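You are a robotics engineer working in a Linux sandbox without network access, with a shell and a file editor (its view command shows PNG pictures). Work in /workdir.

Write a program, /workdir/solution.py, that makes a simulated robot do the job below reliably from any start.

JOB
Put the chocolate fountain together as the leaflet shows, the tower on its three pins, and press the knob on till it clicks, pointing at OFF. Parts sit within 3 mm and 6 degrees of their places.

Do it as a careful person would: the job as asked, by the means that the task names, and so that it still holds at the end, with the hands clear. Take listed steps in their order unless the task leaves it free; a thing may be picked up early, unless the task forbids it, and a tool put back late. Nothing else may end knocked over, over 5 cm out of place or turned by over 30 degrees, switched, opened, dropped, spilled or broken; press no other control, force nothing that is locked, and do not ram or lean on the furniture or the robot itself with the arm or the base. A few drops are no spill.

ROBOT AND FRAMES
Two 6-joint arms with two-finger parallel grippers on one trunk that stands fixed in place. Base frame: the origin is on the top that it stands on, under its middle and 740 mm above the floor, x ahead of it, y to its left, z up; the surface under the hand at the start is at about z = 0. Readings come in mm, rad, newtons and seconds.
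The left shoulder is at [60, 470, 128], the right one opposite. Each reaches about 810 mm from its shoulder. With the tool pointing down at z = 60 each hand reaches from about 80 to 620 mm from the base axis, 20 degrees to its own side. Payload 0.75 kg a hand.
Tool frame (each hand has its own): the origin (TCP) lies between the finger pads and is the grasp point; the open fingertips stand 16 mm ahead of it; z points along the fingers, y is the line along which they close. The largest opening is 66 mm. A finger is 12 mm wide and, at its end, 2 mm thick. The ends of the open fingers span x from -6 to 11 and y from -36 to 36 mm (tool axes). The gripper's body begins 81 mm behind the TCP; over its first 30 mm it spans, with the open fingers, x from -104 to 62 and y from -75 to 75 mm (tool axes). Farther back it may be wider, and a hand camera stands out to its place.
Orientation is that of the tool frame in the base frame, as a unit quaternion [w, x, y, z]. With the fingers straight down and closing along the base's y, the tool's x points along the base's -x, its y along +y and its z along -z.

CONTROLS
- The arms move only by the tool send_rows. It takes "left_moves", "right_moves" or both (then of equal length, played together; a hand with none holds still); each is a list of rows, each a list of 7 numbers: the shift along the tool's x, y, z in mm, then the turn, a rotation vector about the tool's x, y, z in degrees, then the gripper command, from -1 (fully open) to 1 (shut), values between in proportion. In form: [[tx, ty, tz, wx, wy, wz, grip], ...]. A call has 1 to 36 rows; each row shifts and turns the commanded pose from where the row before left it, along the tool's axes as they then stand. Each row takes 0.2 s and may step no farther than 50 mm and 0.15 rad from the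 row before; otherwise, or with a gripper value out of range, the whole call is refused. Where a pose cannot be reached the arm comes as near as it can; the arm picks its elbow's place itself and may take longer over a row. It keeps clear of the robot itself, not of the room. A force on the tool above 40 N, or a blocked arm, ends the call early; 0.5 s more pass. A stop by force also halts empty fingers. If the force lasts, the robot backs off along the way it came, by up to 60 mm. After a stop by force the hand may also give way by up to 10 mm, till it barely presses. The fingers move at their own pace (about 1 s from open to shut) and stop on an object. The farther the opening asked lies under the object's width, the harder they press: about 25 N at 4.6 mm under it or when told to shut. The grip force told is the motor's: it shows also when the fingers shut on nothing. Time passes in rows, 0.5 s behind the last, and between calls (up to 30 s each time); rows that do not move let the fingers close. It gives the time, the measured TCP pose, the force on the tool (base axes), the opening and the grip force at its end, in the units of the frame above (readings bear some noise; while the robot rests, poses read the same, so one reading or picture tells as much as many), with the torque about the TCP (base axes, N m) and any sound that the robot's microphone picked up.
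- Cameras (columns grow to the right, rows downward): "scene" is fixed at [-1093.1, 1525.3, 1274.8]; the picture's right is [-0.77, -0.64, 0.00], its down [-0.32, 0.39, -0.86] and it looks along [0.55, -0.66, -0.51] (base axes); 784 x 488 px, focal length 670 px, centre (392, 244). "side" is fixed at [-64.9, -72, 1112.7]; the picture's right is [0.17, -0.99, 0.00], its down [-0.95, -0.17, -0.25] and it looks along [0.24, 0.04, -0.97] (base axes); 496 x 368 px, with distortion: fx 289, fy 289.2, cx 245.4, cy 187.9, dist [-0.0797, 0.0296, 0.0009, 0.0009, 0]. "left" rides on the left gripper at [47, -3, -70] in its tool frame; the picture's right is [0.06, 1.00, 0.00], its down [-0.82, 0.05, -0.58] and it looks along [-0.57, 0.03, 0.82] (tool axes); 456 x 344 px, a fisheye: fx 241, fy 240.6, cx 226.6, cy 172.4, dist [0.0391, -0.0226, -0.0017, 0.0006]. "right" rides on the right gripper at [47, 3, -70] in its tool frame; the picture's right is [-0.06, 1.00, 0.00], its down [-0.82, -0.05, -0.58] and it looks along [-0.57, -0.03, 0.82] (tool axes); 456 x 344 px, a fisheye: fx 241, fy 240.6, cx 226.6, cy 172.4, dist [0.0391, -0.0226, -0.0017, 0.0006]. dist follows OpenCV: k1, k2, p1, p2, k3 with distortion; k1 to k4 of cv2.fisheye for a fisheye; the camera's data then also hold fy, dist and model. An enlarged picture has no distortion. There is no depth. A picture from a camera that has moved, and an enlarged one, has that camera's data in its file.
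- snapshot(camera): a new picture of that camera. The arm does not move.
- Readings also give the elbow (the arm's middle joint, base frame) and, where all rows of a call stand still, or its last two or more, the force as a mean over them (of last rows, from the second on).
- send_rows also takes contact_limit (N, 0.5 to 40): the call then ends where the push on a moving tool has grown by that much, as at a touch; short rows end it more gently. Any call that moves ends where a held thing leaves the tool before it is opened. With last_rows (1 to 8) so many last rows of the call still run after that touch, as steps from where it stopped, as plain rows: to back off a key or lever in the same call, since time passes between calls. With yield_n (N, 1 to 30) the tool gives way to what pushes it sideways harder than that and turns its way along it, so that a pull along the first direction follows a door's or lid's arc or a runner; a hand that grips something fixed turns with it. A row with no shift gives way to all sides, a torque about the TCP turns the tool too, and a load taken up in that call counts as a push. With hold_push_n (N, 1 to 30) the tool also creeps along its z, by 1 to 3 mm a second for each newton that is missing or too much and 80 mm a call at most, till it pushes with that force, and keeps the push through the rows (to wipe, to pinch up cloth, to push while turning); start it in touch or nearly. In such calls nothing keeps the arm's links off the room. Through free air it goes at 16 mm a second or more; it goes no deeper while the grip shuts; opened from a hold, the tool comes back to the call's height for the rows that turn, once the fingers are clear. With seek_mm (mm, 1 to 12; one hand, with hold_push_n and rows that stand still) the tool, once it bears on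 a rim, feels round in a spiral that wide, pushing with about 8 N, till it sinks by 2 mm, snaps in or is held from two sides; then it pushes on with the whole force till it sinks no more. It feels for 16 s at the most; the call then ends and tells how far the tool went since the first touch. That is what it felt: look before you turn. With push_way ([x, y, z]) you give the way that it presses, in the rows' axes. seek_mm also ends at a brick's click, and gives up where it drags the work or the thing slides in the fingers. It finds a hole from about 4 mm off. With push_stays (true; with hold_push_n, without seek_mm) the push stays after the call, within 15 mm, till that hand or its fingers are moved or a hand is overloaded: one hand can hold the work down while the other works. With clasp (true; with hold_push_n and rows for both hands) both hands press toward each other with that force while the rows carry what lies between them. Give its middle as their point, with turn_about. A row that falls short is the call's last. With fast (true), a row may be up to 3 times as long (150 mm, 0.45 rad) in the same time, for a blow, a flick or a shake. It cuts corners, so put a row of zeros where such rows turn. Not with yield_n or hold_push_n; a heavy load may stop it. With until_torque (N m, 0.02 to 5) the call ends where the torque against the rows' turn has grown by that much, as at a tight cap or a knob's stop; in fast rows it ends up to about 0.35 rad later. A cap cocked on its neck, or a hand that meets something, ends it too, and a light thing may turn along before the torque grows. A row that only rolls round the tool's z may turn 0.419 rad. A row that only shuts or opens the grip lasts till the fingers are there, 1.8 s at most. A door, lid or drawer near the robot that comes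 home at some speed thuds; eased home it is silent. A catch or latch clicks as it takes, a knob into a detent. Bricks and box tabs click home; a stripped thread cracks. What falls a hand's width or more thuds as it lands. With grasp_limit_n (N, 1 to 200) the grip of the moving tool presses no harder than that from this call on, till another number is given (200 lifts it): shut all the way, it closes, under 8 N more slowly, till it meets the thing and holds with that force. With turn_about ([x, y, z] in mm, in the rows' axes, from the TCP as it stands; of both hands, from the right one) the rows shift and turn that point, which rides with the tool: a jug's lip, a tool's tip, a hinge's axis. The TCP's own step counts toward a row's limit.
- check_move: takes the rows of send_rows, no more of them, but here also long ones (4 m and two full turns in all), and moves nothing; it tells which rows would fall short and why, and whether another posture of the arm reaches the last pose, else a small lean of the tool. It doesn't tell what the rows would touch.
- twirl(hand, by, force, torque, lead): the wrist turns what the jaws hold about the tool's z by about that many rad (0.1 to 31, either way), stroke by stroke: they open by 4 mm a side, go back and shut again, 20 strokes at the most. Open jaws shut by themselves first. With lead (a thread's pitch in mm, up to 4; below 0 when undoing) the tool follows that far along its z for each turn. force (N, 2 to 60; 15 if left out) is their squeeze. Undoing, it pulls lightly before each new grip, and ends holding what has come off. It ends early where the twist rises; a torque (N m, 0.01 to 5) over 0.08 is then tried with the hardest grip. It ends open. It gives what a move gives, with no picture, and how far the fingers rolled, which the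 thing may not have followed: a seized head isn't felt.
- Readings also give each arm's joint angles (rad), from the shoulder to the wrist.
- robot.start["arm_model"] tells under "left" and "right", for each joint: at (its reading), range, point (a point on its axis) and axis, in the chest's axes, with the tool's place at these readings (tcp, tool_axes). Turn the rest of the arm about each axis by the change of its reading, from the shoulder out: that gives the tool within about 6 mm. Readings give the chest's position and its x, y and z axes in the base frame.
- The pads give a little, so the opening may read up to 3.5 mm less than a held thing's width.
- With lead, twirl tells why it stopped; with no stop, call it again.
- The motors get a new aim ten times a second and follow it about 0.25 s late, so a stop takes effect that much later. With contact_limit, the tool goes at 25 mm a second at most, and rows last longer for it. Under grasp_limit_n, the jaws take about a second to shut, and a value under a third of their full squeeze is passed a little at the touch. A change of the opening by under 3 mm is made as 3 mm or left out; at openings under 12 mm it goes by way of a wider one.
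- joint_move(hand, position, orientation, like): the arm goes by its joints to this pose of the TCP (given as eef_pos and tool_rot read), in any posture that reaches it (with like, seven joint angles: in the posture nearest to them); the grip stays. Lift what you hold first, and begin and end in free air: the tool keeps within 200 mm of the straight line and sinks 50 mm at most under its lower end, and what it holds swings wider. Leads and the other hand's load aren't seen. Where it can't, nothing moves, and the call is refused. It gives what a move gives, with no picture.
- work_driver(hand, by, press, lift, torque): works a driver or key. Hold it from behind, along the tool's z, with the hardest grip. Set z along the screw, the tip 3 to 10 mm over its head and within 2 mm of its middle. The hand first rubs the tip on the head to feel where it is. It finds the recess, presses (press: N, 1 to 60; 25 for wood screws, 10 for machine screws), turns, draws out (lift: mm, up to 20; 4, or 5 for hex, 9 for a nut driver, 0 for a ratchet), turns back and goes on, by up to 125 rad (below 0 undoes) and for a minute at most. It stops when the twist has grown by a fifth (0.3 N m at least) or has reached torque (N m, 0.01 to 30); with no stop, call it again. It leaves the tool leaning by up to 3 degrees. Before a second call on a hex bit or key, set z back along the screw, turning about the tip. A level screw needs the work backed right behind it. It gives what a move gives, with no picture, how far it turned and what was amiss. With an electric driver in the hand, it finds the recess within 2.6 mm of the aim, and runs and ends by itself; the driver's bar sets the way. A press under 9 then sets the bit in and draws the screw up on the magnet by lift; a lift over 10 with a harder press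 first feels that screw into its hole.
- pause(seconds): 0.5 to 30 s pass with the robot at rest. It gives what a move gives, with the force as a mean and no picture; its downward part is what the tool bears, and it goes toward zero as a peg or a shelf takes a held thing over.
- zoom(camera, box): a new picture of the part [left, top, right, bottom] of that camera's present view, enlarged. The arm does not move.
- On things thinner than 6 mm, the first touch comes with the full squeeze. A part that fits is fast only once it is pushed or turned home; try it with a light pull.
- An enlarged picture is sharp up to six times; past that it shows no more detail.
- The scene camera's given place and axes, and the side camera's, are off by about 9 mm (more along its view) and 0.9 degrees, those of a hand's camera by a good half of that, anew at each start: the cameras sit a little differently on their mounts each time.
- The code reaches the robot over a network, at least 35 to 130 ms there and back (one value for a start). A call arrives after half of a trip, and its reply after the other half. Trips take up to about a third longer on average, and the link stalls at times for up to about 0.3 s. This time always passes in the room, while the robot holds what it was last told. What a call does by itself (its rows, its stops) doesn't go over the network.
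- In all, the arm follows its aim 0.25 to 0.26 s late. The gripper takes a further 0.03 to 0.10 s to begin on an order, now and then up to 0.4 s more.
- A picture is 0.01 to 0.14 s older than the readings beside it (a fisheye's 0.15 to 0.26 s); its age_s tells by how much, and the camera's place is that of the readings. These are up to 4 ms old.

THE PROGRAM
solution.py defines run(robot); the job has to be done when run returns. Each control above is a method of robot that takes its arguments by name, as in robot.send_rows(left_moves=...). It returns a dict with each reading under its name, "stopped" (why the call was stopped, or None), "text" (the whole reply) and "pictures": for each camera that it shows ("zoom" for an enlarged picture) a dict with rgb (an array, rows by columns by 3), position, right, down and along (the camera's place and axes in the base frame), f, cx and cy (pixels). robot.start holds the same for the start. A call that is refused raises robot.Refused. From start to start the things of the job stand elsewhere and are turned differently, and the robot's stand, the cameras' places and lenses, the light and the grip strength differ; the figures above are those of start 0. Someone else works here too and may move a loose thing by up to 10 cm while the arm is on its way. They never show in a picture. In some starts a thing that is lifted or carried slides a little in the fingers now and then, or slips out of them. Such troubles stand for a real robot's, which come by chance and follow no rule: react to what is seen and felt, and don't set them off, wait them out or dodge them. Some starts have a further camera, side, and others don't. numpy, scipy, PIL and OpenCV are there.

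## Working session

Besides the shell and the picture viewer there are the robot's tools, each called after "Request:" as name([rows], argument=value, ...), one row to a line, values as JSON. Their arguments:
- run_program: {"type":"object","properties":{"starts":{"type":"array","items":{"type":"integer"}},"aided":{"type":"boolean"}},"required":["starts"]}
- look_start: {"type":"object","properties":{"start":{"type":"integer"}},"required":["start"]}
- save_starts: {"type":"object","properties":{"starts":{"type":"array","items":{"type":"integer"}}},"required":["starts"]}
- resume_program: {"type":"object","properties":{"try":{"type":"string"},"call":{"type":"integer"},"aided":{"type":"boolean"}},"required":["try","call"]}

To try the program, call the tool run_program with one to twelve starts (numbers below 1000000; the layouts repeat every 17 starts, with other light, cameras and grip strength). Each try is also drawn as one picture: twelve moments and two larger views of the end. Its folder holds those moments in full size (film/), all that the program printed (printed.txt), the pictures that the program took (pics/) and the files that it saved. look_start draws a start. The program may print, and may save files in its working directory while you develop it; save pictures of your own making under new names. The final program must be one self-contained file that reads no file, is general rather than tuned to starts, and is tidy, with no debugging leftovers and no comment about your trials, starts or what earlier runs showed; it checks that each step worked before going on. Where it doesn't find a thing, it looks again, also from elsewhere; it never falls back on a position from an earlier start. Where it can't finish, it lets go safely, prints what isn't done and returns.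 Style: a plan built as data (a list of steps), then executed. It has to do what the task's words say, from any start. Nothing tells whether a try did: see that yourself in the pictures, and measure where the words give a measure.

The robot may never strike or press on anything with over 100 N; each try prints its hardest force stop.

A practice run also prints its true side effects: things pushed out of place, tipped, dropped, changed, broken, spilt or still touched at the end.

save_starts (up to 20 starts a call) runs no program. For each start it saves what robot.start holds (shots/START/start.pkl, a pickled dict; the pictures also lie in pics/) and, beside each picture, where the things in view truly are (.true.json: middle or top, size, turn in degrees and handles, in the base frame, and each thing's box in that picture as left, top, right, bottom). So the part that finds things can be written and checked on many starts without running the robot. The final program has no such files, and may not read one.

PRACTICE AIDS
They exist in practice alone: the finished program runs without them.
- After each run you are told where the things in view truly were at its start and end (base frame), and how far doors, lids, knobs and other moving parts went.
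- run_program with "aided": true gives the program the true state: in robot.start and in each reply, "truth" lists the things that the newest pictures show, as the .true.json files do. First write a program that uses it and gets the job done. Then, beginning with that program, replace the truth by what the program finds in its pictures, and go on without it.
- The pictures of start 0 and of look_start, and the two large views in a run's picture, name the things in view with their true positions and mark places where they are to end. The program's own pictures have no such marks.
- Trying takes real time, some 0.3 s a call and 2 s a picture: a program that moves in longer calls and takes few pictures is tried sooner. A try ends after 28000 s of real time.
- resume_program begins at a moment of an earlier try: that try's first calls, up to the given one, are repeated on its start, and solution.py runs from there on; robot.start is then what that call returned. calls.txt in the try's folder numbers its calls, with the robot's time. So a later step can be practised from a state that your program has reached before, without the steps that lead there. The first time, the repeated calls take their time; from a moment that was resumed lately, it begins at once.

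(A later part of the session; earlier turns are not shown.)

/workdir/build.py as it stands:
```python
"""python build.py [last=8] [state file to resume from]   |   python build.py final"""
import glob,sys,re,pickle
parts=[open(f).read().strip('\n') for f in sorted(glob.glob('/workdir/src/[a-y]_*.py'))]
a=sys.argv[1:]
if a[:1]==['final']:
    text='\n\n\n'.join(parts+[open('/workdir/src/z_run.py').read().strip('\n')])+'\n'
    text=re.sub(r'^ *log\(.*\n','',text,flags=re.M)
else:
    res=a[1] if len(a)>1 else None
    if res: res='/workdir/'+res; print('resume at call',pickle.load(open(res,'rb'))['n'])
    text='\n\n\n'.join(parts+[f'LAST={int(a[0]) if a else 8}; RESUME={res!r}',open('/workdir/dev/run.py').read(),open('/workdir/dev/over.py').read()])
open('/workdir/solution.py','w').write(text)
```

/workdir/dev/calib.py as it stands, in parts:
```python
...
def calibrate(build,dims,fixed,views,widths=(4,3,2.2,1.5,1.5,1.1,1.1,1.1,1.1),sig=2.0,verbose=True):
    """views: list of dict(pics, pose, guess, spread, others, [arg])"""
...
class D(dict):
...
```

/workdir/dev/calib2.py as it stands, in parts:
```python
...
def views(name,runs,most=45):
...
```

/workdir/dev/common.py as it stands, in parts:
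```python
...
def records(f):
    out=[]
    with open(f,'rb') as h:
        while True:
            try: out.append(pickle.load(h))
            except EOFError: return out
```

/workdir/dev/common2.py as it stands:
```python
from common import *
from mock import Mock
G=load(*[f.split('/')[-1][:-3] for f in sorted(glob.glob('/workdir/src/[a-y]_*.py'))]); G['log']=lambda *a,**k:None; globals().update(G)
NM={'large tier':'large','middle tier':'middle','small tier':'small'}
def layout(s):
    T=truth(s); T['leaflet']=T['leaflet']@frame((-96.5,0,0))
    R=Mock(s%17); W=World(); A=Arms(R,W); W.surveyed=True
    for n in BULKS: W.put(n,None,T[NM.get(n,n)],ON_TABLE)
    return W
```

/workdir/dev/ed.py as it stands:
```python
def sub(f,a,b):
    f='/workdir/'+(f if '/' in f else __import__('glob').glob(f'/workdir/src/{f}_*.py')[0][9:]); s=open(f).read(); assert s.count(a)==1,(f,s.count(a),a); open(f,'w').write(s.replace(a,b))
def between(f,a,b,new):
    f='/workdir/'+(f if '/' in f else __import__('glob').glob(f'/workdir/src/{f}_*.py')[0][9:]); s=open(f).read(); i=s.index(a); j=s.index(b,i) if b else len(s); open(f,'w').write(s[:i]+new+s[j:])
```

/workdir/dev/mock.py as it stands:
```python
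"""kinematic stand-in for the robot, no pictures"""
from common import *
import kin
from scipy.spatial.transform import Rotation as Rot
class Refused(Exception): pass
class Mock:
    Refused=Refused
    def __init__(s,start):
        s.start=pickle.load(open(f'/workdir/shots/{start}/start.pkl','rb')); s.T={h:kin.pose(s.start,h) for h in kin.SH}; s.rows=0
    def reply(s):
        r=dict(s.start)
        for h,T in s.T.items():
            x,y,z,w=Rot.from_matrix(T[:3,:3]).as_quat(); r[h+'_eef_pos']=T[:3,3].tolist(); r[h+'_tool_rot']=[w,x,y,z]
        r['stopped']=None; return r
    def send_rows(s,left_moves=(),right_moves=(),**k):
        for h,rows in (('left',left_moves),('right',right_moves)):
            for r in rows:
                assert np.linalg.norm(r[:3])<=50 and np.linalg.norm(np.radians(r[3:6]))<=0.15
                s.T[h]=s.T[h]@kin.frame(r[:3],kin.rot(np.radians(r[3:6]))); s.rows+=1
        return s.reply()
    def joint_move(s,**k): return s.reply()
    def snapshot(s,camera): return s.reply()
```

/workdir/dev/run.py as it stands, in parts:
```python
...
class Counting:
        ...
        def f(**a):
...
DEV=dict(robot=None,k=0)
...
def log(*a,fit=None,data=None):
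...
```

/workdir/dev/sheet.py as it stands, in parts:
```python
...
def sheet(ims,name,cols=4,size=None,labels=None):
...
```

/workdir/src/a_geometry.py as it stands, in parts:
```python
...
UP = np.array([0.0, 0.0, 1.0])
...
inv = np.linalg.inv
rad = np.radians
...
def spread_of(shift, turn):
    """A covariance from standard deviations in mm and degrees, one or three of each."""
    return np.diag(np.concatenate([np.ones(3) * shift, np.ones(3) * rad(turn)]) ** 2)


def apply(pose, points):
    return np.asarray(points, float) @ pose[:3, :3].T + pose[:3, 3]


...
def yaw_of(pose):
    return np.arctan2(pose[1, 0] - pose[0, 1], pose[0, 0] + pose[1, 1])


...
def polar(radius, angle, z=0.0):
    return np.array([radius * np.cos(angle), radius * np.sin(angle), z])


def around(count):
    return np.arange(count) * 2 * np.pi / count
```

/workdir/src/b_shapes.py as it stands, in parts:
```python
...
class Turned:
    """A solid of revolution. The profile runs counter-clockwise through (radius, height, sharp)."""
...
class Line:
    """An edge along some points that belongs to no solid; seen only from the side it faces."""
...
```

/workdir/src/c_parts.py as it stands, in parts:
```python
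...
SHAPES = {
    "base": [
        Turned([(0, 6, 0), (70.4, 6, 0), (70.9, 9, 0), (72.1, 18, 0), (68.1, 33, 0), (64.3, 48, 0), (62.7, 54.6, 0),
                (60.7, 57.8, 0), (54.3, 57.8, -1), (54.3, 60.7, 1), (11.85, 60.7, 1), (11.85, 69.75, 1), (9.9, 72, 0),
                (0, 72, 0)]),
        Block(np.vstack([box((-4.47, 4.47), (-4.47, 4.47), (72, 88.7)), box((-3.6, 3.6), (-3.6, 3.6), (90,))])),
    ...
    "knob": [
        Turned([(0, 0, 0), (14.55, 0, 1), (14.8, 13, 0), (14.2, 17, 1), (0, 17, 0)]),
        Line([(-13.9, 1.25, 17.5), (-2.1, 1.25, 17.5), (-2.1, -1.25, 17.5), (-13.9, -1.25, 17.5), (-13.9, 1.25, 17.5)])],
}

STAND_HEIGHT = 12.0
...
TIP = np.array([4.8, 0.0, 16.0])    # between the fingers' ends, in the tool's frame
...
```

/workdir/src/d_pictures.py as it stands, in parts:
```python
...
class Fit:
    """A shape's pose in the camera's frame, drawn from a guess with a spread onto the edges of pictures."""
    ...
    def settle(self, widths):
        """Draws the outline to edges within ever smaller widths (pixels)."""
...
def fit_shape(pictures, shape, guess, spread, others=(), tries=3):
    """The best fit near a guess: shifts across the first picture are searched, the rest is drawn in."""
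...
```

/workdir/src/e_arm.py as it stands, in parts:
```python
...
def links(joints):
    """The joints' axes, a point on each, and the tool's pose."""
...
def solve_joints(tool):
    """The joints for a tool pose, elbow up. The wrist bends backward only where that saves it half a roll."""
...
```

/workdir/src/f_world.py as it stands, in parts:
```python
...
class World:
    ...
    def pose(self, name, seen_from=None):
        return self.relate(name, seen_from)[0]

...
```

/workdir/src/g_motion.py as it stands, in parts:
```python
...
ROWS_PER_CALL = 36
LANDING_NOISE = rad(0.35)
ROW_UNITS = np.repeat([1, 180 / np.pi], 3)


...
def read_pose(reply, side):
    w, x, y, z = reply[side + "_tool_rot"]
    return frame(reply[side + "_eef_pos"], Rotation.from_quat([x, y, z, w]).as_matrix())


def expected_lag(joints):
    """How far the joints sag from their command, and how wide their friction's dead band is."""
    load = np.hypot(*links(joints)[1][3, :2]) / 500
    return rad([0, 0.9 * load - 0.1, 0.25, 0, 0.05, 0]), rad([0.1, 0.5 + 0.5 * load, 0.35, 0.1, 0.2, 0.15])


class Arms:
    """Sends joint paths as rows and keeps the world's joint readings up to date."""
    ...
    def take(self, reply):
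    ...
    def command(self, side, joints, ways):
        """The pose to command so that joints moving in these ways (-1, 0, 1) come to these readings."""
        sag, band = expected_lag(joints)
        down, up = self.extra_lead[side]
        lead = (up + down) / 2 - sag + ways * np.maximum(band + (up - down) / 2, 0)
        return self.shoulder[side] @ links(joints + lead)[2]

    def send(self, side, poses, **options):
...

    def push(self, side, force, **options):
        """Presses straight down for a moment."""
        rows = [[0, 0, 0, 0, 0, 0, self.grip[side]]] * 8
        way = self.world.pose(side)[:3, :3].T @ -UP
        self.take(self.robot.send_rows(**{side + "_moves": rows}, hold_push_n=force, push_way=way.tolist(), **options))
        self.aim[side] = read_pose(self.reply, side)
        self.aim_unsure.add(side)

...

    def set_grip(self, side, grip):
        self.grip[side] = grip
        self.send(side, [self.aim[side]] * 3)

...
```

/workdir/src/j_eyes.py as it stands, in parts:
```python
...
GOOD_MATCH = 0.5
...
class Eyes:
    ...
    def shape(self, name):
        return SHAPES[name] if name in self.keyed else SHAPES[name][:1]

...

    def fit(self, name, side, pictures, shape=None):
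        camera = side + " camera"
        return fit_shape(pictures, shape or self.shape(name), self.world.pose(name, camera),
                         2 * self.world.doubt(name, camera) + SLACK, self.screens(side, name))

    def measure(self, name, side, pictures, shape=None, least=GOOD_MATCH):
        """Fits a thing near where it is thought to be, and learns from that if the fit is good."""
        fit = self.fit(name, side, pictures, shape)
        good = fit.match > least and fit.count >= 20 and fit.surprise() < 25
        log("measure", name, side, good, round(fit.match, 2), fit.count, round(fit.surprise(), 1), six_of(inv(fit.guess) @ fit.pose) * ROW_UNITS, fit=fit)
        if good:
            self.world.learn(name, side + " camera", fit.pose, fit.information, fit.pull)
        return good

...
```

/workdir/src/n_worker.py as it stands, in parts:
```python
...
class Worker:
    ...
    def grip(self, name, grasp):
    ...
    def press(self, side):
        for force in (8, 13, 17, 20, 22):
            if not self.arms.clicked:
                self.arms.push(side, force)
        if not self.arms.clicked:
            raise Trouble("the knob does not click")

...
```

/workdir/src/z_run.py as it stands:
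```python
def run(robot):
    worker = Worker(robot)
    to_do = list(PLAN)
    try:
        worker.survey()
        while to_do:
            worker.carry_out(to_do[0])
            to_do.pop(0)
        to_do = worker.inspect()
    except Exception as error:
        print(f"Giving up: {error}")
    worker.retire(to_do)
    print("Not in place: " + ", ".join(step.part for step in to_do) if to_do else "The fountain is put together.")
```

Request:
resume_program(try="runs/025_start224", call=321, aided=true)

```text
start 224: the program ran to its end; ended at 821 s after 67 calls; force stops 0; side effects: none; picture: runs/026_start224/film.png
truly, at the start (base frame, mm): fountain basin middle [191.0, 312.0, 17.0], turned 172.0 degrees; fountain auger middle [356.0, 250.0, 92.0], turned -70.0 degrees; fountain tower middle [448.0, 374.0, 83.0], turned 73.0 degrees; large fountain tier middle [144.0, -57.0, 19.0], turned 173.0 degrees; middle fountain tier middle [289.0, -104.0, 17.0], turned -77.0 degrees; small fountain tier middle [-6.0, -144.0, 15.0], turned 162.0 degrees; fountain crown middle [116.0, -331.0, 14.0], turned 98.0 degrees; fountain knob middle [47.0, 212.0, 9.0], turned 50.0 degrees; auger stand middle [356.0, 250.0, 13.0], turned -70.0 degrees; leaflet middle [514.0, -267.0, 133.0], turned -87.0 degrees; fountain base middle [223.0, 100.0, 45.0], turned -90.0 degrees
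truly, at the end (base frame, mm): fountain basin middle [261.0, 100.0, 79.0], turned 150.0 degrees; fountain auger middle [260.0, 100.0, 152.0], turned -90.0 degrees; fountain tower middle [261.0, 99.0, 157.0], turned 30.0 degrees; large fountain tier middle [260.0, 99.0, 131.0], turned 123.0 degrees; middle fountain tier middle [261.0, 99.0, 171.0], turned -108.0 degrees; small fountain tier middle [261.0, 100.0, 207.0], turned 91.0 degrees; fountain crown middle [261.0, 99.0, 242.0], turned -13.0 degrees; fountain knob middle [148.0, 99.0, 39.0], turned -96.0 degrees; leaflet middle [514.0, -267.0, 133.0], turned -87.0 degrees
knob: no hand can bring the knob to its place
knob: no hand can bring the knob to its place
knob: no hand can bring the knob to its place
knob: no hand can bring the knob to its place
knob: no hand can bring the knob to its place
knob: no hand can bring the knob to its place
<run_path>.Trouble: the knob does not come to its place
NOT DONE ['knob']
```

```bash
cd /workdir; grep -E "TRUE|POSE|look|REPLY" runs/026_start224/log.txt | awk '$1>=345' | cut -c1-150
```

```text
345 TRUE fountain knob [506.0, 400.0, 9.0] -98.00
345 POSE send_rows [486.6, 382.4, 94.7] 128.00 [8.6, -2.8, 0.1] 40.80
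346 TRUE fountain knob [506.0, 400.0, 9.0] -98.00
346 look True [-0.76 -0.63 -0.71  0.46 -1.08  0.29] 40.80
347 TRUE fountain knob [506.0, 400.0, 9.0] -98.00
347 POSE send_rows [477.9, 429.9, 50.5] 19.80 [-10.4, -2.3, 0.6] 40.80
348 TRUE fountain knob [506.0, 400.0, 9.0] -98.00
348 POSE send_rows [503.4, 452.4, 73.3] -1.80 [4.3, 0.9, -0.4] 40.80
349 TRUE fountain knob [506.0, 400.0, 9.0] -98.00
349 POSE send_rows [503.0, 452.3, 72.2] -1.80 [8.5, 3.1, -1.5] 33.70
350 TRUE fountain knob [506.0, 400.0, 9.0] -98.00
351 TRUE fountain knob [506.0, 400.0, 9.0] -98.00
351 POSE send_rows [502.3, 422.8, 37.4] -1.30 [0.7, 0.0, -1.8] 33.70
352 TRUE fountain knob [506.0, 400.0, 9.0] -98.00
353 TRUE fountain knob [506.0, 400.0, 9.0] -98.00
353 POSE send_rows [502.1, 407.1, 18.2] -1.50 [1.2, 0.2, -0.7] 33.70
354 TRUE fountain knob [506.0, 400.0, 9.0] -98.00
354 POSE send_rows [502.7, 406.6, 18.7] -1.90 [-6.1, -1.7, -0.5] 33.70
355 TRUE fountain knob [506.0, 400.0, 9.0] -98.00
356 TRUE fountain knob [505.0, 400.0, 9.0] -98.00
356 POSE send_rows [502.7, 406.7, 19.4] -1.90 [-4.4, -1.8, 0.2] 27.90
357 TRUE fountain knob [504.0, 401.0, 51.0] -98.00
357 POSE send_rows [501.7, 406.4, 61.7] -1.90 [-2.4, -1.1, -1.7] 27.90
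358 TRUE fountain knob [504.0, 401.0, 51.0] -98.00
359 TRUE fountain knob [312.0, 288.0, 87.0] -90.00
359 POSE send_rows [312.4, 289.7, 100.4] 9.30 [8.0, -0.9, -0.4] 27.50
360 TRUE fountain knob [144.0, 174.0, 92.0] -82.00
360 POSE send_rows [138.8, 179.2, 105.7] 14.20 [-0.6, 3.6, 4.6] 27.50
361 TRUE fountain knob [142.0, 144.0, 71.0] -88.00
361 POSE send_rows [136.7, 148.4, 85.3] 7.80 [0.9, -0.3, -3.5] 27.50
362 TRUE fountain knob [141.0, 143.0, 72.0] -88.00
362 POSE send_rows [136.2, 148.2, 85.6] 7.80 [1.1, -1.2, -3.4] 27.50
363 TRUE fountain knob [141.0, 143.0, 72.0] -88.00
363 POSE send_rows [136.2, 148.2, 85.6] 7.80 [1.4, -1.0, -2.8] 27.50
364 TRUE fountain knob [141.0, 143.0, 72.0] -88.00
365 TRUE fountain knob [141.0, 143.0, 72.0] -88.00
365 look True [-7.17 42.94 31.81  0.58  0.21 -1.65] 27.50
366 TRUE fountain knob [147.0, 102.0, 56.0] -86.00
366 POSE send_rows [141.9, 106.3, 69.7] 9.50 [-2.0, 4.4, -0.9] 27.50
367 TRUE fountain knob [147.0, 102.0, 56.0] -86.00
368 TRUE fountain knob [147.0, 101.0, 56.0] -86.00
368 look True [-0.82  1.36 15.67  0.55  0.27 -0.61] 27.50
369 TRUE fountain knob [149.0, 100.0, 55.0] -86.00
369 POSE send_rows [143.2, 104.9, 69.6] 10.30 [1.6, -2.3, 0.3] 27.50
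370 TRUE fountain knob [148.0, 100.0, 53.0] -86.00
370 POSE send_rows [142.3, 105.1, 67.5] 9.90 [-1.1, -0.9, -1.6] 27.50
371 TRUE fountain knob [148.0, 100.0, 47.0] -85.00
371 POSE send_rows [142.8, 104.7, 61.0] 10.50 [2.0, 1.6, -2.1] 27.50
372 TRUE fountain knob [148.0, 100.0, 47.0] -85.00
373 TRUE fountain knob [148.0, 100.0, 47.0] -85.00
373 look True [ 0.13 -0.03  7.16  0.48  0.07  1.  ] 27.50
374 TRUE fountain knob [148.0, 99.0, 40.0] -87.00
374 POSE send_rows [142.5, 104.1, 54.4] 9.40 [-2.4, 3.9, 4.1] 27.50
375 TRUE fountain knob [148.0, 99.0, 40.0] -87.00
376 TRUE fountain knob [148.0, 99.0, 40.0] -87.00
376 look True [-0.37 -0.65  0.39  0.61 -0.06  0.18] 27.50
377 TRUE fountain knob [148.0, 99.0, 40.0] -93.00
377 POSE send_rows [142.6, 102.2, 53.8] 9.70 [-1.9, 10.3, 14.0] 27.20
378 TRUE fountain knob [148.0, 99.0, 40.0] -95.00
378 POSE send_rows [142.7, 101.3, 53.3] 9.30 [-3.9, 12.7, 18.2] 27.20
379 REPLY send_rows {'heard': 'snap'}
379 TRUE fountain knob [148.0, 99.0, 39.0] -96.00
379 POSE send_rows [143.1, 100.1, 51.1] 9.50 [-4.3, 15.9, 22.5] 26.90
380 TRUE fountain knob [148.0, 99.0, 39.0] -96.00
380 POSE joint_move [143.2, 100.1, 51.0] 9.40 [-2.1, 2.5, 0.5] 26.90
381 TRUE fountain knob [148.0, 99.0, 39.0] -96.00
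381 POSE send_rows [142.6, 99.9, 51.1] 9.30 [-0.3, 0.4, -1.8] 34.00
382 TRUE fountain knob [148.0, 99.0, 39.0] -96.00
382 POSE send_rows [135.0, 144.4, 81.6] 9.40 [3.7, -4.5, -4.6] 34.00
383 TRUE fountain knob [148.0, 99.0, 39.0] -96.00
384 TRUE fountain knob [148.0, 99.0, 39.0] -96.00
384 look True [-0.37 -0.72 -0.94  0.39 -0.15 -4.54] 34.00
385 TRUE fountain knob [148.0, 99.0, 39.0] -96.00
385 POSE send_rows [318.3, 281.6, 317.0] 48.40 [-4.1, 2.5, -5.5] 34.00
386 TRUE fountain knob [148.0, 99.0, 39.0] -96.00
386 POSE send_rows [310.4, 469.1, 404.6] 89.70 [2.6, 1.2, 3.3] 34.00
387 TRUE fountain knob [148.0, 99.0, 39.0] -96.00
387 POSE send_rows [310.1, 468.9, 404.9] 89.60 [1.8, 1.3, 1.1] 34.00
388 TRUE fountain knob [148.0, 99.0, 39.0] -96.00
388 POSE send_rows [310.1, 468.9, 404.9] 89.60 [2.7, 1.5, 0.7] 34.00
```

```bash
cd /workdir/dev; cat > t25.py <<'E'
from common2 import *
R=[r for r in records('/workdir/runs/025_start224/fits.pkl') if r['k'] in (230,234,235,239,242,260)]
ims=[]
for r in R:
    im=cv2.imdecode(r['jpg'],1); c=r['pose'][:3,3]+r['pose'][:3,2]*9; u,v=c[:2]/c[2]*r['f']+r['centre']; h=22*r['f'][0]/c[2]
    M=np.array([[228/h,0,228-228/h*u],[0,228/h,228-228/h*v]]); ims.append(cv2.warpAffine(im,M,(456,456),flags=cv2.INTER_CUBIC))
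sheet(ims,'a',3)
E
python t25.py; cat calib2.py | head -70
```

```text
from calib import *
def tier2(d):
    d=D(d); s=[(d.R+(d.rc-d.R)*t, d.zn*t+d.b*4*t*(1-t)*(1+d.b2*(t-.5)),0) for t in (.25,.5,.75)]
    return [Turned([(d.R-4,0,-1),(d.R,d.z0,1),*s,(d.rc,d.zn,1),(d.rc,d.H,1),(d.ri,d.H,1),(d.ri,d.zi,1)])]
def basin2(d):
    d=D(d)
    return [Turned([(d.rh,0,0),(d.r0,0,1),(d.R,d.Ho,1),(d.Ri,d.H,1),(d.rf,d.zf,1),(d.rh,d.zf,1)])]+[Turned([(0,d.zf,0),(d.p1,d.zf,1),(d.p1,d.z1,1),(d.p2,d.z1,0),(d.p2,d.z2,0),(d.p3,d.z3,0),(0,d.z3,0)],polar(d.rp,rad(a))) for a in (0,120,240)]
def auger2(d):
    d=D(d); return [Turned([(0,0,0),(d.r0,0,1),(d.r0,d.z0,1),(d.rs,d.z0,0),(d.rs,d.z1,0),(d.r2,d.H,0),(0,d.H,0)]),Flight(d.R,d.pitch,6,d.top,rad(-90))]
def base2(d):
    d=D(d); return [
        Turned([(0, d.z0, 0), (d.a0, d.z0, 0), (d.a1, 9, 0), (d.a2, 18, 0), (d.a3, 33, 0), (d.a4, 48, 0), (62.7, d.z5, 0),
                (60.7, d.z6, 0), (d.rp, d.z6, -1), (d.rp, d.zp, 1), (d.rh, d.zp, 1), (d.rh, d.zh, 1), (9.9, d.zh2, 0),(0, d.zh2, 0)]),
        Block(np.vstack([box((-d.s,d.s), (-d.s,d.s), (d.zh2, d.zs)), box((-3.6, 3.6), (-3.6, 3.6), (d.H,))])),
        slab((d.x0, -40), (-d.w, d.w), d.rr, d.zb, d.zq),
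        Turned([(0, d.zq, 0), (d.k1, d.zq, 0), (d.k1, d.kz, 1), (1.95, d.kz+1, 0), (0, d.kz+1, 0)], (d.kx,0,0))]
M2={'large tier':(tier2,dict(R=62,H=38,rc=25.5,ri=21.8,zn=26.3,zi=24.3,b=1.5,b2=0,z0=0),'R H'),
 'middle tier':(tier2,dict(R=50,H=34,rc=22.5,ri=18.8,zn=22.3,zi=20.3,b=1.5,b2=0,z0=0),'R H'),
 'small tier':(tier2,dict(R=39,H=30,rc=19.5,ri=15.8,zn=18.3,zi=16.3,b=1.5,b2=0,z0=0),'R H'),
 'basin':(basin2,dict(R=86,H=34,Ho=34,Ri=81,r0=53.4,rf=53.3,zf=4.3,rh=13,rp=30.8,p1=5.2,z1=12,p2=2.9,z2=22.9,p3=1.1,z3=26),'R H'),
 'tower':(tower_b,dict(R=40,H=166,z0=4,r1=24.45,r2=21.45,r3=18.45,r4=15.35,z1=62.4,z2=100.3,z3=134.3,ri=12.4,rp=30.8,rh=3.6),'R H'),
 'crown':(crown_b,dict(R=29,H=28,Ri=27.1,r0=19.5,z0=14,ri=11.9,zi=15.2),'R H'),
 'knob':(knob_b,dict(H=17,r0=14.5,r1=14.1,x0=-12.8,x1=-1.6,w=1.25),'H'),
 'auger':(auger2,dict(r0=10.9,z0=21.5,rs=4.45,z1=156,r2=2,H=160,R=11,pitch=20.77,top=147.3),'H'),
 'base':(base2,dict(z0=4.7,a0=69.7,a1=71.3,a2=72.1,a3=68.9,a4=64.6,z5=56.4,z6=58.4,rp=54.3,zp=61.4,rh=11.9,zh=69.7,zh2=71.8,s=4.55,zs=88.5,H=90,x0=-145.8,w=37.6,rr=11.5,zb=5,zq=29.2,k1=2.95,kz=40.6,kx=-112.3),'H a2')}
def views(name,runs,most=45):
    V=[]
    for f in sorted(sum([glob.glob(f'/workdir/runs/{r}*/fits.pkl') for r in runs],[])):
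        for r in records(f):
            if r['name']==name and r['kind']=='measure' and r['match']>0.45 and (r['bend'] is None or norm(r['pose'][:3,3])<150): V.append(r)
    rng=np.random.default_rng(0); V=[V[k] for k in sorted(rng.permutation(len(V))[:most])]; out=[]
    for r in V:
        p=Picture.__new__(Picture); p.rgb=np.ascontiguousarray(cv2.imdecode(r['jpg'],1)[:,:,::-1]); p.size=np.array(p.rgb.shape[1::-1]); p.f,p.centre,p.bend,p.levels=r['f'],r['centre'],r['bend'],{}
        oth=[(SHAPES[k] if isinstance(k,str) else finger_shape(k[0])+(HAND_SHAPE if k[1]>6 else []),P) for k,P in r['others']]
        out.append(dict(pics=[p],pose=r['pose'],guess=r['guess'],spread=4*inv(r['prior']),others=oth))
    return out
if __name__=='__main__':
    for n in sys.argv[2:]:
        build,dims,fixed=M2[n]; V=views(n,sys.argv[1].split(',')); print(n,len(V)); d0=dict(dims)
        m0=np.mean([Fit(v['pics'],build(dims),v['guess'],v['spread'],v['others'],v['pose']).settle([1.1]).match for v in V])
        calibrate(build,dims,fixed.split(),V,widths=(3,2.2,1.5,1.5,1.1,1.1,1.1),verbose=False)
        m1=np.mean([Fit(v['pics'],build(dims),v['guess'],v['spread'],v['others'],v['pose']).settle([1.1]).match for v in V])
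        print('  match %.3f -> %.3f '%(m0,m1),', '.join(f'{k}={d0[k]}>{dims[k]:.2f}' for k in dims if abs(dims[k]-d0[k])>0.08),flush=True)
        pickle.dump(dims,open(f'/tmp/dims_{n}.pkl','wb'))
```

View /workdir/v/a.png

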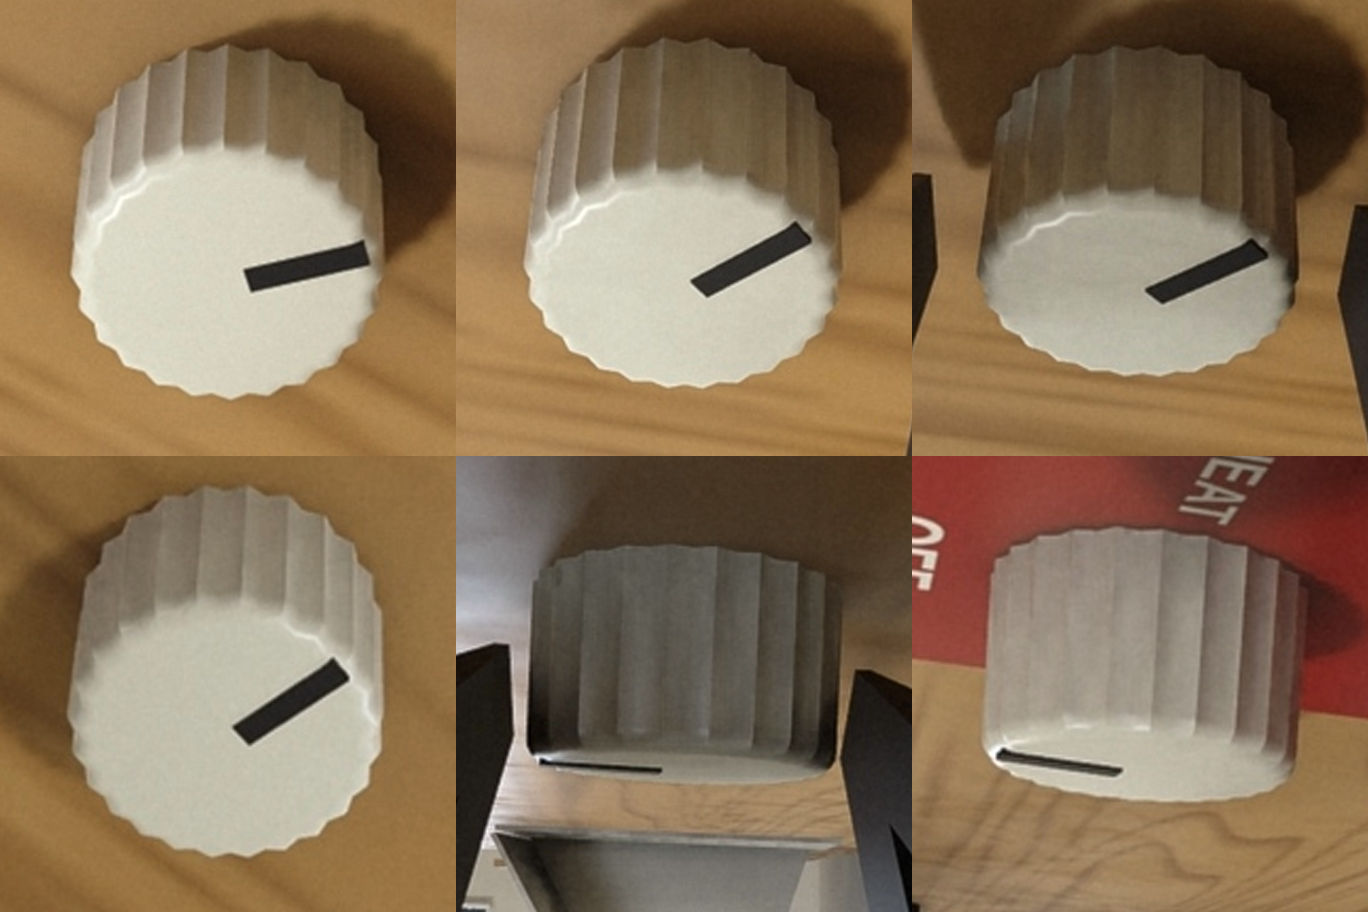

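```bash
cd /workdir/dev; cat > t26.py <<'E'
from calib2 import *
def knob3(d):
    d=D(d)
    return [Turned([(0,0,0),(d.r0,0,1),(d.r1,d.z1,0),(d.r2,17,1),(0,17,0)]),
      Line([(d.x0,d.w,d.zp),(d.x1,d.w,d.zp),(d.x1,-d.w,d.zp),(d.x0,-d.w,d.zp),(d.x0,d.w,d.zp)]),
      *(Line([polar(d.rr,a+rad(d.ph),z) for z in (1,13)],polar(1,a)) for a in around(24))]
V=views('knob',['024','025','026'],120); print(len(V))
dims=dict(r0=14.55,r1=14.8,z1=13,r2=14.2,x0=-13.9,x1=-2.1,w=1.25,zp=17.5,rr=15,ph=0)
def rep(d,n=None):
    F=[Fit(v['pics'],knob3(d)[:n],v['guess'],v['spread']+spread_of(0,[0,0,2]),v['others'],v['pose']).settle([2.2,1.5,1.1,1.1]) for v in V]
    m=np.array([f.match for f in F]); y=np.degrees([yaw_of(inv(v['pose'])@f.pose) for v,f in zip(V,F)])
    print(n,d['ph'],'match',np.percentile(m,[0,5,50,95]),'yaw',np.percentile(y,[5,25,50,75,95]))
rep(dims,2)
for ph in (0,3.75,7.5,11.25): rep(dict(dims,ph=ph))
calibrate(knob3,dims,['z1'],V,widths=(2.2,1.5,1.5,1.1,1.1,1.1),verbose=False)
print({k:round(float(x),2) for k,x in dims.items()}); rep(dims)
E
time python t26.py
```

```text
120
2 0 match [0.5  0.54 0.66 0.77] yaw [-1.17 -0.22  0.09  0.32  0.81]
None 0 match [0.47 0.58 0.67 0.74] yaw [-2.54 -0.59  0.2   0.95  2.54]
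None 3.75 match [0.41 0.55 0.65 0.74] yaw [-4.39 -3.63 -2.39 -1.17  1.35]
None 7.5 match [0.43 0.46 0.58 0.73] yaw [-6.21 -4.36 -2.5   1.24  5.35]
None 11.25 match [0.44 0.52 0.63 0.74] yaw [-0.86  1.06  3.05  3.92  6.04]
{'r0': 14.59, 'r1': 14.98, 'z1': 13.0, 'r2': 14.27, 'x0': -13.8, 'x1': -2.03, 'w': 1.24, 'zp': 17.6, 'rr': 15.04, 'ph': 0.37}
None 0.3733670228012842 match [0.45 0.59 0.69 0.75] yaw [-0.16 -0.03 -0.01  0.02  0.12]
real	0m39.595s
user	0m38.927s
sys	0m0.456s
```

```bash
cd /workdir/dev && python - <<'E'
from ed import *
sub('c','''        Turned([(0, 0, 0), (14.55, 0, 1), (14.8, 13, 0), (14.2, 17, 1), (0, 17, 0)]),
        Line([(-13.9, 1.25, 17.5), (-2.1, 1.25, 17.5), (-2.1, -1.25, 17.5), (-13.9, -1.25, 17.5), (-13.9, 1.25, 17.5)])],
}
''','''        Turned([(0, 0, 0), (14.6, 0, 1), (14.95, 13, 0), (14.25, 17, 1), (0, 17, 0)]),
        Line([(-13.8, 1.25, 17.6), (-2, 1.25, 17.6), (-2, -1.25, 17.6), (-13.8, -1.25, 17.6), (-13.8, 1.25, 17.6)])],
}
RIDGES = {"knob": [Line([polar(15.05, a, 1), polar(15.05, a, 13)], polar(1, a)) for a in around(24)]}
''')
sub('j','return SHAPES[name] if name in self.keyed else SHAPES[name][:1]','return SHAPES[name] + RIDGES.get(name, []) if name in self.keyed else SHAPES[name][:1]')
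sub('j','''    def fit(self, name, side, pictures, shape=None):
        camera = side + " camera"
        return fit_shape(pictures, shape or self.shape(name), self.world.pose(name, camera),
''','''    def fit(self, name, side, pictures):
        camera = side + " camera"
        return fit_shape(pictures, self.shape(name), self.world.pose(name, camera),
''')
sub('j','def measure(self, name, side, pictures, shape=None, least=GOOD_MATCH):','def measure(self, name, side, pictures):')
sub('j','''        fit = self.fit(name, side, pictures, shape)
        good = fit.match > least and''','''        fit = self.fit(name, side, pictures)
        good = fit.match > GOOD_MATCH - 0.08 * (name in RIDGES) and''')
between('g','    def push(','    def set_grip','''    def push(self, side, force):
        """Presses straight down for a moment: each joint is led as far as its share of the force bends it."""
        joints = self.world.joints[side]
        axes, points, tool = links(joints)
        bend = np.cross(axes, apply(tool, TIP) - points) @ (-force * UP) / STIFFNESS
        ways = np.sign(bend) * (np.abs(bend) > 0.002)
        shares = (0.25, 0.5, 0.75, 1, 1, 1, 1, 0.6, 0.2, 0)
        self.send(side, [self.command(side, joints + share * bend, ways * (share > 0)) for share in shares])

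    def seek(self, side, force, width):
        """Presses down, feeling round for a hole, till the tool sinks no more."""
        rows = [[0, 0, 0, 0, 0, 0, self.grip[side]]] * 8
        way = self.world.pose(side)[:3, :3].T @ -UP
        self.take(self.robot.send_rows(**{side + "_moves": rows}, hold_push_n=force, push_way=way.tolist(), seek_mm=width))
        self.aim[side] = read_pose(self.reply, side)
        self.aim_unsure.add(side)

''')
sub('g','''LANDING_NOISE = rad(0.35)
''','''LANDING_NOISE = rad(0.35)
STIFFNESS = 1000 * np.array([43, 265, 227, 10.5, 37, 10.4])     # of the joints, in N mm a radian
''')
sub('n','for force in (8, 13, 17, 20, 22):','for force in (14, 18, 22, 26):')
E
cat > over.py <<'E'
DEV['trace']='left'
def push(self, side, force):
    joints = self.world.joints[side]
    axes, points, tool = links(joints)
    bend = np.cross(axes, apply(tool, TIP) - points) @ (-force * UP) / STIFFNESS
    ways = np.sign(bend) * (np.abs(bend) > 0.002)
    for shares in ((0.25, 0.5, 0.75, 1, 1, 1),(0.6, 0.2, 0)):
        self.send(side, [self.command(side, joints + share * bend, ways * (share > 0)) for share in shares])
        r=self.reply; q=self.world.joints[side]; a,p,t=links(q)
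        tau=np.cross(a,t[:3,3]-p)@np.array(r[side+'_ft_force'])/1000+a@np.array(r[side+'_wrist_torque'])
        d=solve_joints(inv(self.shoulder[side])@self.aim[side])-q+expected_lag(q)[0]
        log('PUSH',force,'moved',np.degrees(q-joints),'lead',np.degrees(d),'tau',-tau,'K',-tau/d)
Arms.push=push
E
cd ..; python build.py 8 runs/025_start224/state7.pkl
```

```text
resume at call 321
```

Request:
resume_program(try="runs/025_start224", call=321, aided=true)

```text
start 224: the program ran to its end; ended at 813 s after 67 calls; force stops 0; side effects: none; picture: runs/027_start224/film.png
truly, at the start (base frame, mm): fountain basin middle [191.0, 312.0, 17.0], turned 172.0 degrees; fountain auger middle [356.0, 250.0, 92.0], turned -70.0 degrees; fountain tower middle [448.0, 374.0, 83.0], turned 73.0 degrees; large fountain tier middle [144.0, -57.0, 19.0], turned 173.0 degrees; middle fountain tier middle [289.0, -104.0, 17.0], turned -77.0 degrees; small fountain tier middle [-6.0, -144.0, 15.0], turned 162.0 degrees; fountain crown middle [116.0, -331.0, 14.0], turned 98.0 degrees; fountain knob middle [47.0, 212.0, 9.0], turned 50.0 degrees; auger stand middle [356.0, 250.0, 13.0], turned -70.0 degrees; leaflet middle [514.0, -267.0, 133.0], turned -87.0 degrees; fountain base middle [223.0, 100.0, 45.0], turned -90.0 degrees
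truly, at the end (base frame, mm): fountain basin middle [260.0, 100.0, 79.0], turned 150.0 degrees; fountain tower middle [260.0, 100.0, 157.0], turned 30.0 degrees; large fountain tier middle [260.0, 100.0, 131.0], turned 124.0 degrees; middle fountain tier middle [261.0, 100.0, 171.0], turned -108.0 degrees; small fountain tier middle [261.0, 100.0, 207.0], turned 91.0 degrees; fountain crown middle [261.0, 100.0, 242.0], turned -13.0 degrees; fountain knob middle [148.0, 100.0, 39.0], turned -92.0 degrees; leaflet middle [514.0, -267.0, 133.0], turned -87.0 degrees
```

```bash
cd /workdir; grep -E "TRUE|POSE|look|REPLY|PUSH|RESULT" runs/027_start224/log.txt | awk '$1>=363' | cut -c1-230 | uniq -f1
```

```text
363 TRUE fountain knob [140.0, 146.0, 71.0] -90.00
364 look True [-7.87 44.55 31.43  0.39  0.35 -0.05] 27.50
365 TRUE fountain knob [147.0, 101.0, 56.0] -91.00
365 POSE send_rows [141.6, 106.4, 69.1] 7.90 [-0.6, -1.2, -2.9] 27.50
366 TRUE fountain knob [147.0, 101.0, 56.0] -91.00
367 look True [-1.04 -0.7  15.62  0.38  0.12 -0.51] 27.50
368 TRUE fountain knob [147.0, 103.0, 55.0] -90.00
368 POSE send_rows [142.0, 108.1, 68.5] 8.50 [-0.4, 0.4, -2.8] 27.50
369 TRUE fountain knob [148.0, 102.0, 54.0] -90.00
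369 POSE send_rows [142.2, 107.0, 67.7] 8.50 [-0.8, -4.4, -0.2] 27.50
370 TRUE fountain knob [149.0, 101.0, 50.0] -90.00
370 POSE send_rows [143.8, 106.2, 64.0] 8.70 [-0.4, 0.5, -2.3] 27.50
371 TRUE fountain knob [148.0, 101.0, 45.0] -90.00
371 POSE send_rows [142.2, 106.0, 58.6] 8.40 [-1.1, -2.7, -4.2] 27.50
372 TRUE fountain knob [148.0, 101.0, 45.0] -90.00
373 look True [-0.47 -0.55  5.4   0.02  0.2   0.06] 27.50
374 TRUE fountain knob [148.0, 100.0, 40.0] -91.00
374 POSE send_rows [142.8, 105.1, 53.3] 8.30 [-0.2, -0.8, 1.1] 27.50
375 TRUE fountain knob [148.0, 100.0, 40.0] -91.00
376 look True [ 0.32 -0.99  0.39  0.17 -0.1  -0.16] 27.50
377 REPLY send_rows {'heard': 'snap'}
377 TRUE fountain knob [148.0, 101.0, 39.0] -92.00
377 POSE send_rows [141.5, 108.5, 48.8] 7.50 [3.8, -10.6, 15.8] 27.20
377 PUSH 14 moved [ 0.08 -0.16 -0.04  1.41  1.95 -0.33] lead [0.   1.75 1.58 0.59 2.07 0.24] tau [-0.6   7.47  9.83  0.55  4.49  0.1 ] K [-10146.22    244.02    356.71     53.49    123.94     22.66]
378 TRUE fountain knob [148.0, 100.0, 40.0] -92.00
378 POSE send_rows [141.7, 108.1, 49.3] 8.30 [-1.2, -0.3, -0.7] 27.20
378 PUSH 14 moved [-0.21  0.15  0.34 -0.55  0.45  0.4 ] lead [ 0.21 -0.55 -0.31  0.4  -0.69 -0.15] tau [ 0.46 -0.82 -0.78 -0.14 -0.63  0.01] K [123.37  84.61 145.76 -19.78  52.14  -3.08]
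379 TRUE fountain knob [148.0, 100.0, 39.0] -92.00
379 POSE send_rows [142.5, 107.2, 50.6] 8.40 [0.1, 4.1, -1.3] 33.30
380 TRUE fountain knob [148.0, 100.0, 39.0] -92.00
380 POSE send_rows [134.6, 152.3, 82.1] 8.30 [-0.1, 0.6, 1.3] 33.30
381 TRUE fountain knob [148.0, 100.0, 39.0] -92.00
382 look True [ 0.   -0.11 -0.9   1.46 -0.33 -1.71] 33.30
382 RESULT knob [ 0.11 -0.35 -0.71] 0.84 1.64
383 TRUE fountain knob [148.0, 100.0, 39.0] -92.00
383 POSE send_rows [232.6, 283.0, 232.2] 4.20 [1.0, -2.5, -4.9] 33.30
384 TRUE fountain knob [148.0, 100.0, 39.0] -92.00
384 POSE send_rows [224.7, 301.5, 265.8] -1.80 [-0.9, 2.3, -0.2] 33.30
385 TRUE fountain knob [148.0, 100.0, 39.0] -92.00
386 POSE send_rows [309.9, 471.3, 404.4] 90.30 [0.1, 2.3, -2.9] 33.30
387 TRUE fountain knob [148.0, 100.0, 39.0] -92.00
387 POSE send_rows [310.0, 470.9, 405.6] 90.30 [1.1, 1.0, -0.5] 33.30
388 TRUE fountain knob [148.0, 100.0, 39.0] -92.00
388 POSE send_rows [309.9, 470.9, 405.7] 90.30 [0.9, 0.7, -0.3] 33.30
```

```bash
cd /workdir/dev && python - <<'E'
from ed import *
sub('g','[43, 265, 227, 10.5, 37, 10.4]','[100, 240, 290, 40, 100, 25]')
sub('n','for force in (14, 18, 22, 26):','for force in (17, 21, 25, 29):')
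sub('dev/over.py',"DEV['trace']='left'\n","")
sub('dev/over.py',"'K',-tau/d)","'F',r[side+'_ft_force'],'tip',apply(t,TIP)-apply(tool,TIP))")
E
cd ..; python build.py
```

```text
(no output)
```

Request:
run_program(starts=[233,234,235,236,237,241])

```text
start 233: the program ran to its end; ended at 66 s after 23 calls; force stops 0; side effects: none; picture: runs/028_start233/film.png
truly, at the start (base frame, mm): fountain basin middle [342.0, 450.0, 17.0], turned -80.0 degrees; fountain auger middle [579.0, 237.0, 92.0], turned -79.0 degrees; fountain tower middle [612.0, 362.0, 83.0], turned 176.0 degrees; large fountain tier middle [239.0, -43.0, 19.0], turned -104.0 degrees; middle fountain tier middle [434.0, -86.0, 17.0], turned -75.0 degrees; small fountain tier middle [229.0, -203.0, 15.0], turned -80.0 degrees; fountain crown middle [346.0, -213.0, 14.0], turned 162.0 degrees; fountain knob middle [174.0, 216.0, 9.0], turned -64.0 degrees; fountain base middle [373.0, 150.0, 45.0], turned -90.0 degrees; leaflet middle [651.0, -145.0, 133.0], turned -89.0 degrees; auger stand middle [579.0, 237.0, 13.0], turned -79.0 degrees
truly, at the end (base frame, mm): fountain basin middle [342.0, 450.0, 17.0], turned -80.0 degrees; fountain auger middle [579.0, 237.0, 92.0], turned -79.0 degrees; fountain tower middle [612.0, 362.0, 83.0], turned 176.0 degrees; large fountain tier middle [239.0, -43.0, 19.0], turned -104.0 degrees; middle fountain tier middle [434.0, -86.0, 17.0], turned -75.0 degrees; small fountain tier middle [229.0, -203.0, 15.0], turned -80.0 degrees; fountain crown middle [346.0, -213.0, 14.0], turned 162.0 degrees; fountain knob middle [174.0, 216.0, 9.0], turned -64.0 degrees
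ZeroDivisionError: float division by zero
NOT DONE ['basin', 'auger', 'tower', 'large tier', 'middle tier', 'small tier', 'crown', 'knob']

start 234: the program ran to its end; ended at 756 s after 371 calls; force stops 0; side effects: none; picture: runs/028_start234/film.png
truly, at the start (base frame, mm): fountain basin middle [322.0, 412.0, 17.0], turned 57.0 degrees; fountain auger middle [503.0, 306.0, 92.0], turned -82.0 degrees; fountain tower middle [508.0, 455.0, 83.0], turned 17.0 degrees; large fountain tier middle [183.0, -22.0, 19.0], turned 12.0 degrees; middle fountain tier middle [571.0, 171.0, 17.0], turned -72.0 degrees; small fountain tier middle [304.0, -206.0, 15.0], turned 24.0 degrees; fountain crown middle [449.0, -160.0, 14.0], turned -20.0 degrees; fountain knob middle [251.0, 256.0, 9.0], turned -21.0 degrees; auger stand middle [503.0, 306.0, 13.0], turned -82.0 degrees; fountain base middle [373.0, 150.0, 45.0], turned -90.0 degrees; leaflet middle [645.0, -181.0, 133.0], turned -79.0 degrees
truly, at the end (base frame, mm): fountain basin middle [410.0, 150.0, 79.0], turned 31.0 degrees; fountain auger middle [410.0, 150.0, 152.0], turned -90.0 degrees; fountain tower middle [410.0, 149.0, 157.0], turned 31.0 degrees; large fountain tier middle [410.0, 149.0, 131.0], turned 81.0 degrees; middle fountain tier middle [410.0, 149.0, 171.0], turned -33.0 degrees; small fountain tier middle [410.0, 150.0, 207.0], turned 39.0 degrees; fountain crown middle [410.0, 149.0, 242.0], turned -10.0 degrees; fountain knob middle [298.0, 150.0, 39.0], turned -90.0 degrees
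small tier: the small tier is not where it was

start 235: the program ran to its end; ended at 777 s after 381 calls; force stops 0; side effects: none; picture: runs/028_start235/film.png
truly, at the start (base frame, mm): fountain basin middle [361.0, 516.0, 17.0], turned -109.0 degrees; fountain auger middle [547.0, 203.0, 92.0], turned -72.0 degrees; fountain tower middle [379.0, 312.0, 83.0], turned -9.0 degrees; large fountain tier middle [130.0, 76.0, 19.0], turned -92.0 degrees; middle fountain tier middle [470.0, -84.0, 17.0], turned 83.0 degrees; small fountain tier middle [191.0, -173.0, 15.0], turned 48.0 degrees; fountain crown middle [474.0, -211.0, 14.0], turned 14.0 degrees; fountain knob middle [231.0, 180.0, 9.0], turned -179.0 degrees; fountain base middle [373.0, 150.0, 45.0], turned -90.0 degrees; auger stand middle [547.0, 203.0, 13.0], turned -72.0 degrees; leaflet middle [665.0, -156.0, 133.0], turned -91.0 degrees
truly, at the end (base frame, mm): fountain basin middle [410.0, 150.0, 79.0], turned 150.0 degrees; fountain auger middle [410.0, 150.0, 152.0], turned -90.0 degrees; fountain tower middle [410.0, 150.0, 157.0], turned 30.0 degrees; large fountain tier middle [410.0, 150.0, 131.0], turned -12.0 degrees; middle fountain tier middle [409.0, 150.0, 171.0], turned 82.0 degrees; small fountain tier middle [410.0, 150.0, 207.0], turned 108.0 degrees; fountain crown middle [410.0, 150.0, 242.0], turned 62.0 degrees; fountain knob middle [298.0, 150.0, 39.0], turned -90.0 degrees

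start 236: the program ran to its end; ended at 765 s after 363 calls; force stops 0; side effects: none; picture: runs/028_start236/film.png
truly, at the start (base frame, mm): fountain basin middle [305.0, 457.0, 17.0], turned 81.0 degrees; fountain auger middle [550.0, 201.0, 92.0], turned -66.0 degrees; fountain tower middle [604.0, 335.0, 83.0], turned -130.0 degrees; large fountain tier middle [360.0, -8.0, 19.0], turned -98.0 degrees; middle fountain tier middle [210.0, -14.0, 17.0], turned 176.0 degrees; small fountain tier middle [345.0, -183.0, 15.0], turned -71.0 degrees; fountain crown middle [133.0, -137.0, 14.0], turned -124.0 degrees; fountain knob middle [488.0, -12.0, 9.0], turned 145.0 degrees; fountain base middle [373.0, 150.0, 45.0], turned -90.0 degrees; leaflet middle [682.0, -178.0, 133.0], turned -90.0 degrees
truly, at the end (base frame, mm): fountain basin middle [410.0, 150.0, 79.0], turned 29.0 degrees; fountain auger middle [410.0, 150.0, 152.0], turned -90.0 degrees; fountain tower middle [410.0, 151.0, 157.0], turned 148.0 degrees; large fountain tier middle [411.0, 152.0, 131.0], turned -121.0 degrees; middle fountain tier middle [411.0, 151.0, 171.0], turned -116.0 degrees; small fountain tier middle [411.0, 151.0, 207.0], turned -49.0 degrees; fountain crown middle [411.0, 151.0, 242.0], turned -43.0 degrees; fountain knob middle [298.0, 150.0, 39.0], turned -91.0 degrees

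start 237: the program ran to its end; ended at 879 s after 402 calls; force stops 0; side effects: none; picture: runs/028_start237/film.png
truly, at the start (base frame, mm): fountain basin middle [321.0, 444.0, 17.0], turned 50.0 degrees; fountain auger middle [506.0, 282.0, 92.0], turned -96.0 degrees; fountain tower middle [657.0, 294.0, 83.0], turned -160.0 degrees; large fountain tier middle [286.0, -42.0, 19.0], turned -120.0 degrees; middle fountain tier middle [468.0, -10.0, 17.0], turned -69.0 degrees; small fountain tier middle [276.0, -210.0, 15.0], turned 34.0 degrees; fountain crown middle [431.0, -144.0, 14.0], turned -134.0 degrees; fountain knob middle [117.0, 192.0, 9.0], turned -132.0 degrees; fountain base middle [373.0, 150.0, 45.0], turned -90.0 degrees; auger stand middle [506.0, 282.0, 13.0], turned -96.0 degrees; leaflet middle [664.0, -132.0, 133.0], turned -85.0 degrees
truly, at the end (base frame, mm): fountain basin middle [410.0, 150.0, 79.0], turned 30.0 degrees; fountain auger middle [410.0, 150.0, 152.0], turned -90.0 degrees; fountain tower middle [411.0, 149.0, 157.0], turned 150.0 degrees; large fountain tier middle [411.0, 149.0, 131.0], turned -100.0 degrees; middle fountain tier middle [411.0, 149.0, 171.0], turned -79.0 degrees; small fountain tier middle [411.0, 149.0, 207.0], turned 42.0 degrees; fountain crown middle [410.0, 150.0, 242.0], turned -135.0 degrees; fountain knob middle [298.0, 150.0, 39.0], turned -90.0 degrees
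small tier: the small tier is not where it was

start 241: the program ran to its end; ended at 795 s after 371 calls; force stops 0; side effects: none; picture: runs/028_start241/film.png
truly, at the start (base frame, mm): fountain basin middle [191.0, 312.0, 17.0], turned 172.0 degrees; fountain auger middle [356.0, 250.0, 92.0], turned -70.0 degrees; fountain tower middle [448.0, 374.0, 83.0], turned 73.0 degrees; large fountain tier middle [144.0, -57.0, 19.0], turned 173.0 degrees; middle fountain tier middle [289.0, -104.0, 17.0], turned -77.0 degrees; small fountain tier middle [-6.0, -144.0, 15.0], turned 162.0 degrees; fountain crown middle [116.0, -331.0, 14.0], turned 98.0 degrees; fountain knob middle [47.0, 212.0, 9.0], turned 50.0 degrees; auger stand middle [356.0, 250.0, 13.0], turned -70.0 degrees; fountain base middle [223.0, 100.0, 45.0], turned -90.0 degrees; leaflet middle [514.0, -267.0, 133.0], turned -87.0 degrees
truly, at the end (base frame, mm): fountain basin middle [261.0, 100.0, 79.0], turned 150.0 degrees; fountain auger middle [260.0, 100.0, 152.0], turned -90.0 degrees; fountain tower middle [261.0, 100.0, 157.0], turned 30.0 degrees; large fountain tier middle [261.0, 99.0, 131.0], turned 122.0 degrees; middle fountain tier middle [261.0, 100.0, 171.0], turned -108.0 degrees; small fountain tier middle [261.0, 100.0, 207.0], turned 91.0 degrees; fountain crown middle [261.0, 100.0, 242.0], turned -13.0 degrees; fountain knob middle [148.0, 101.0, 39.0], turned -92.0 degrees; leaflet middle [514.0, -267.0, 133.0], turned -87.0 degrees
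```

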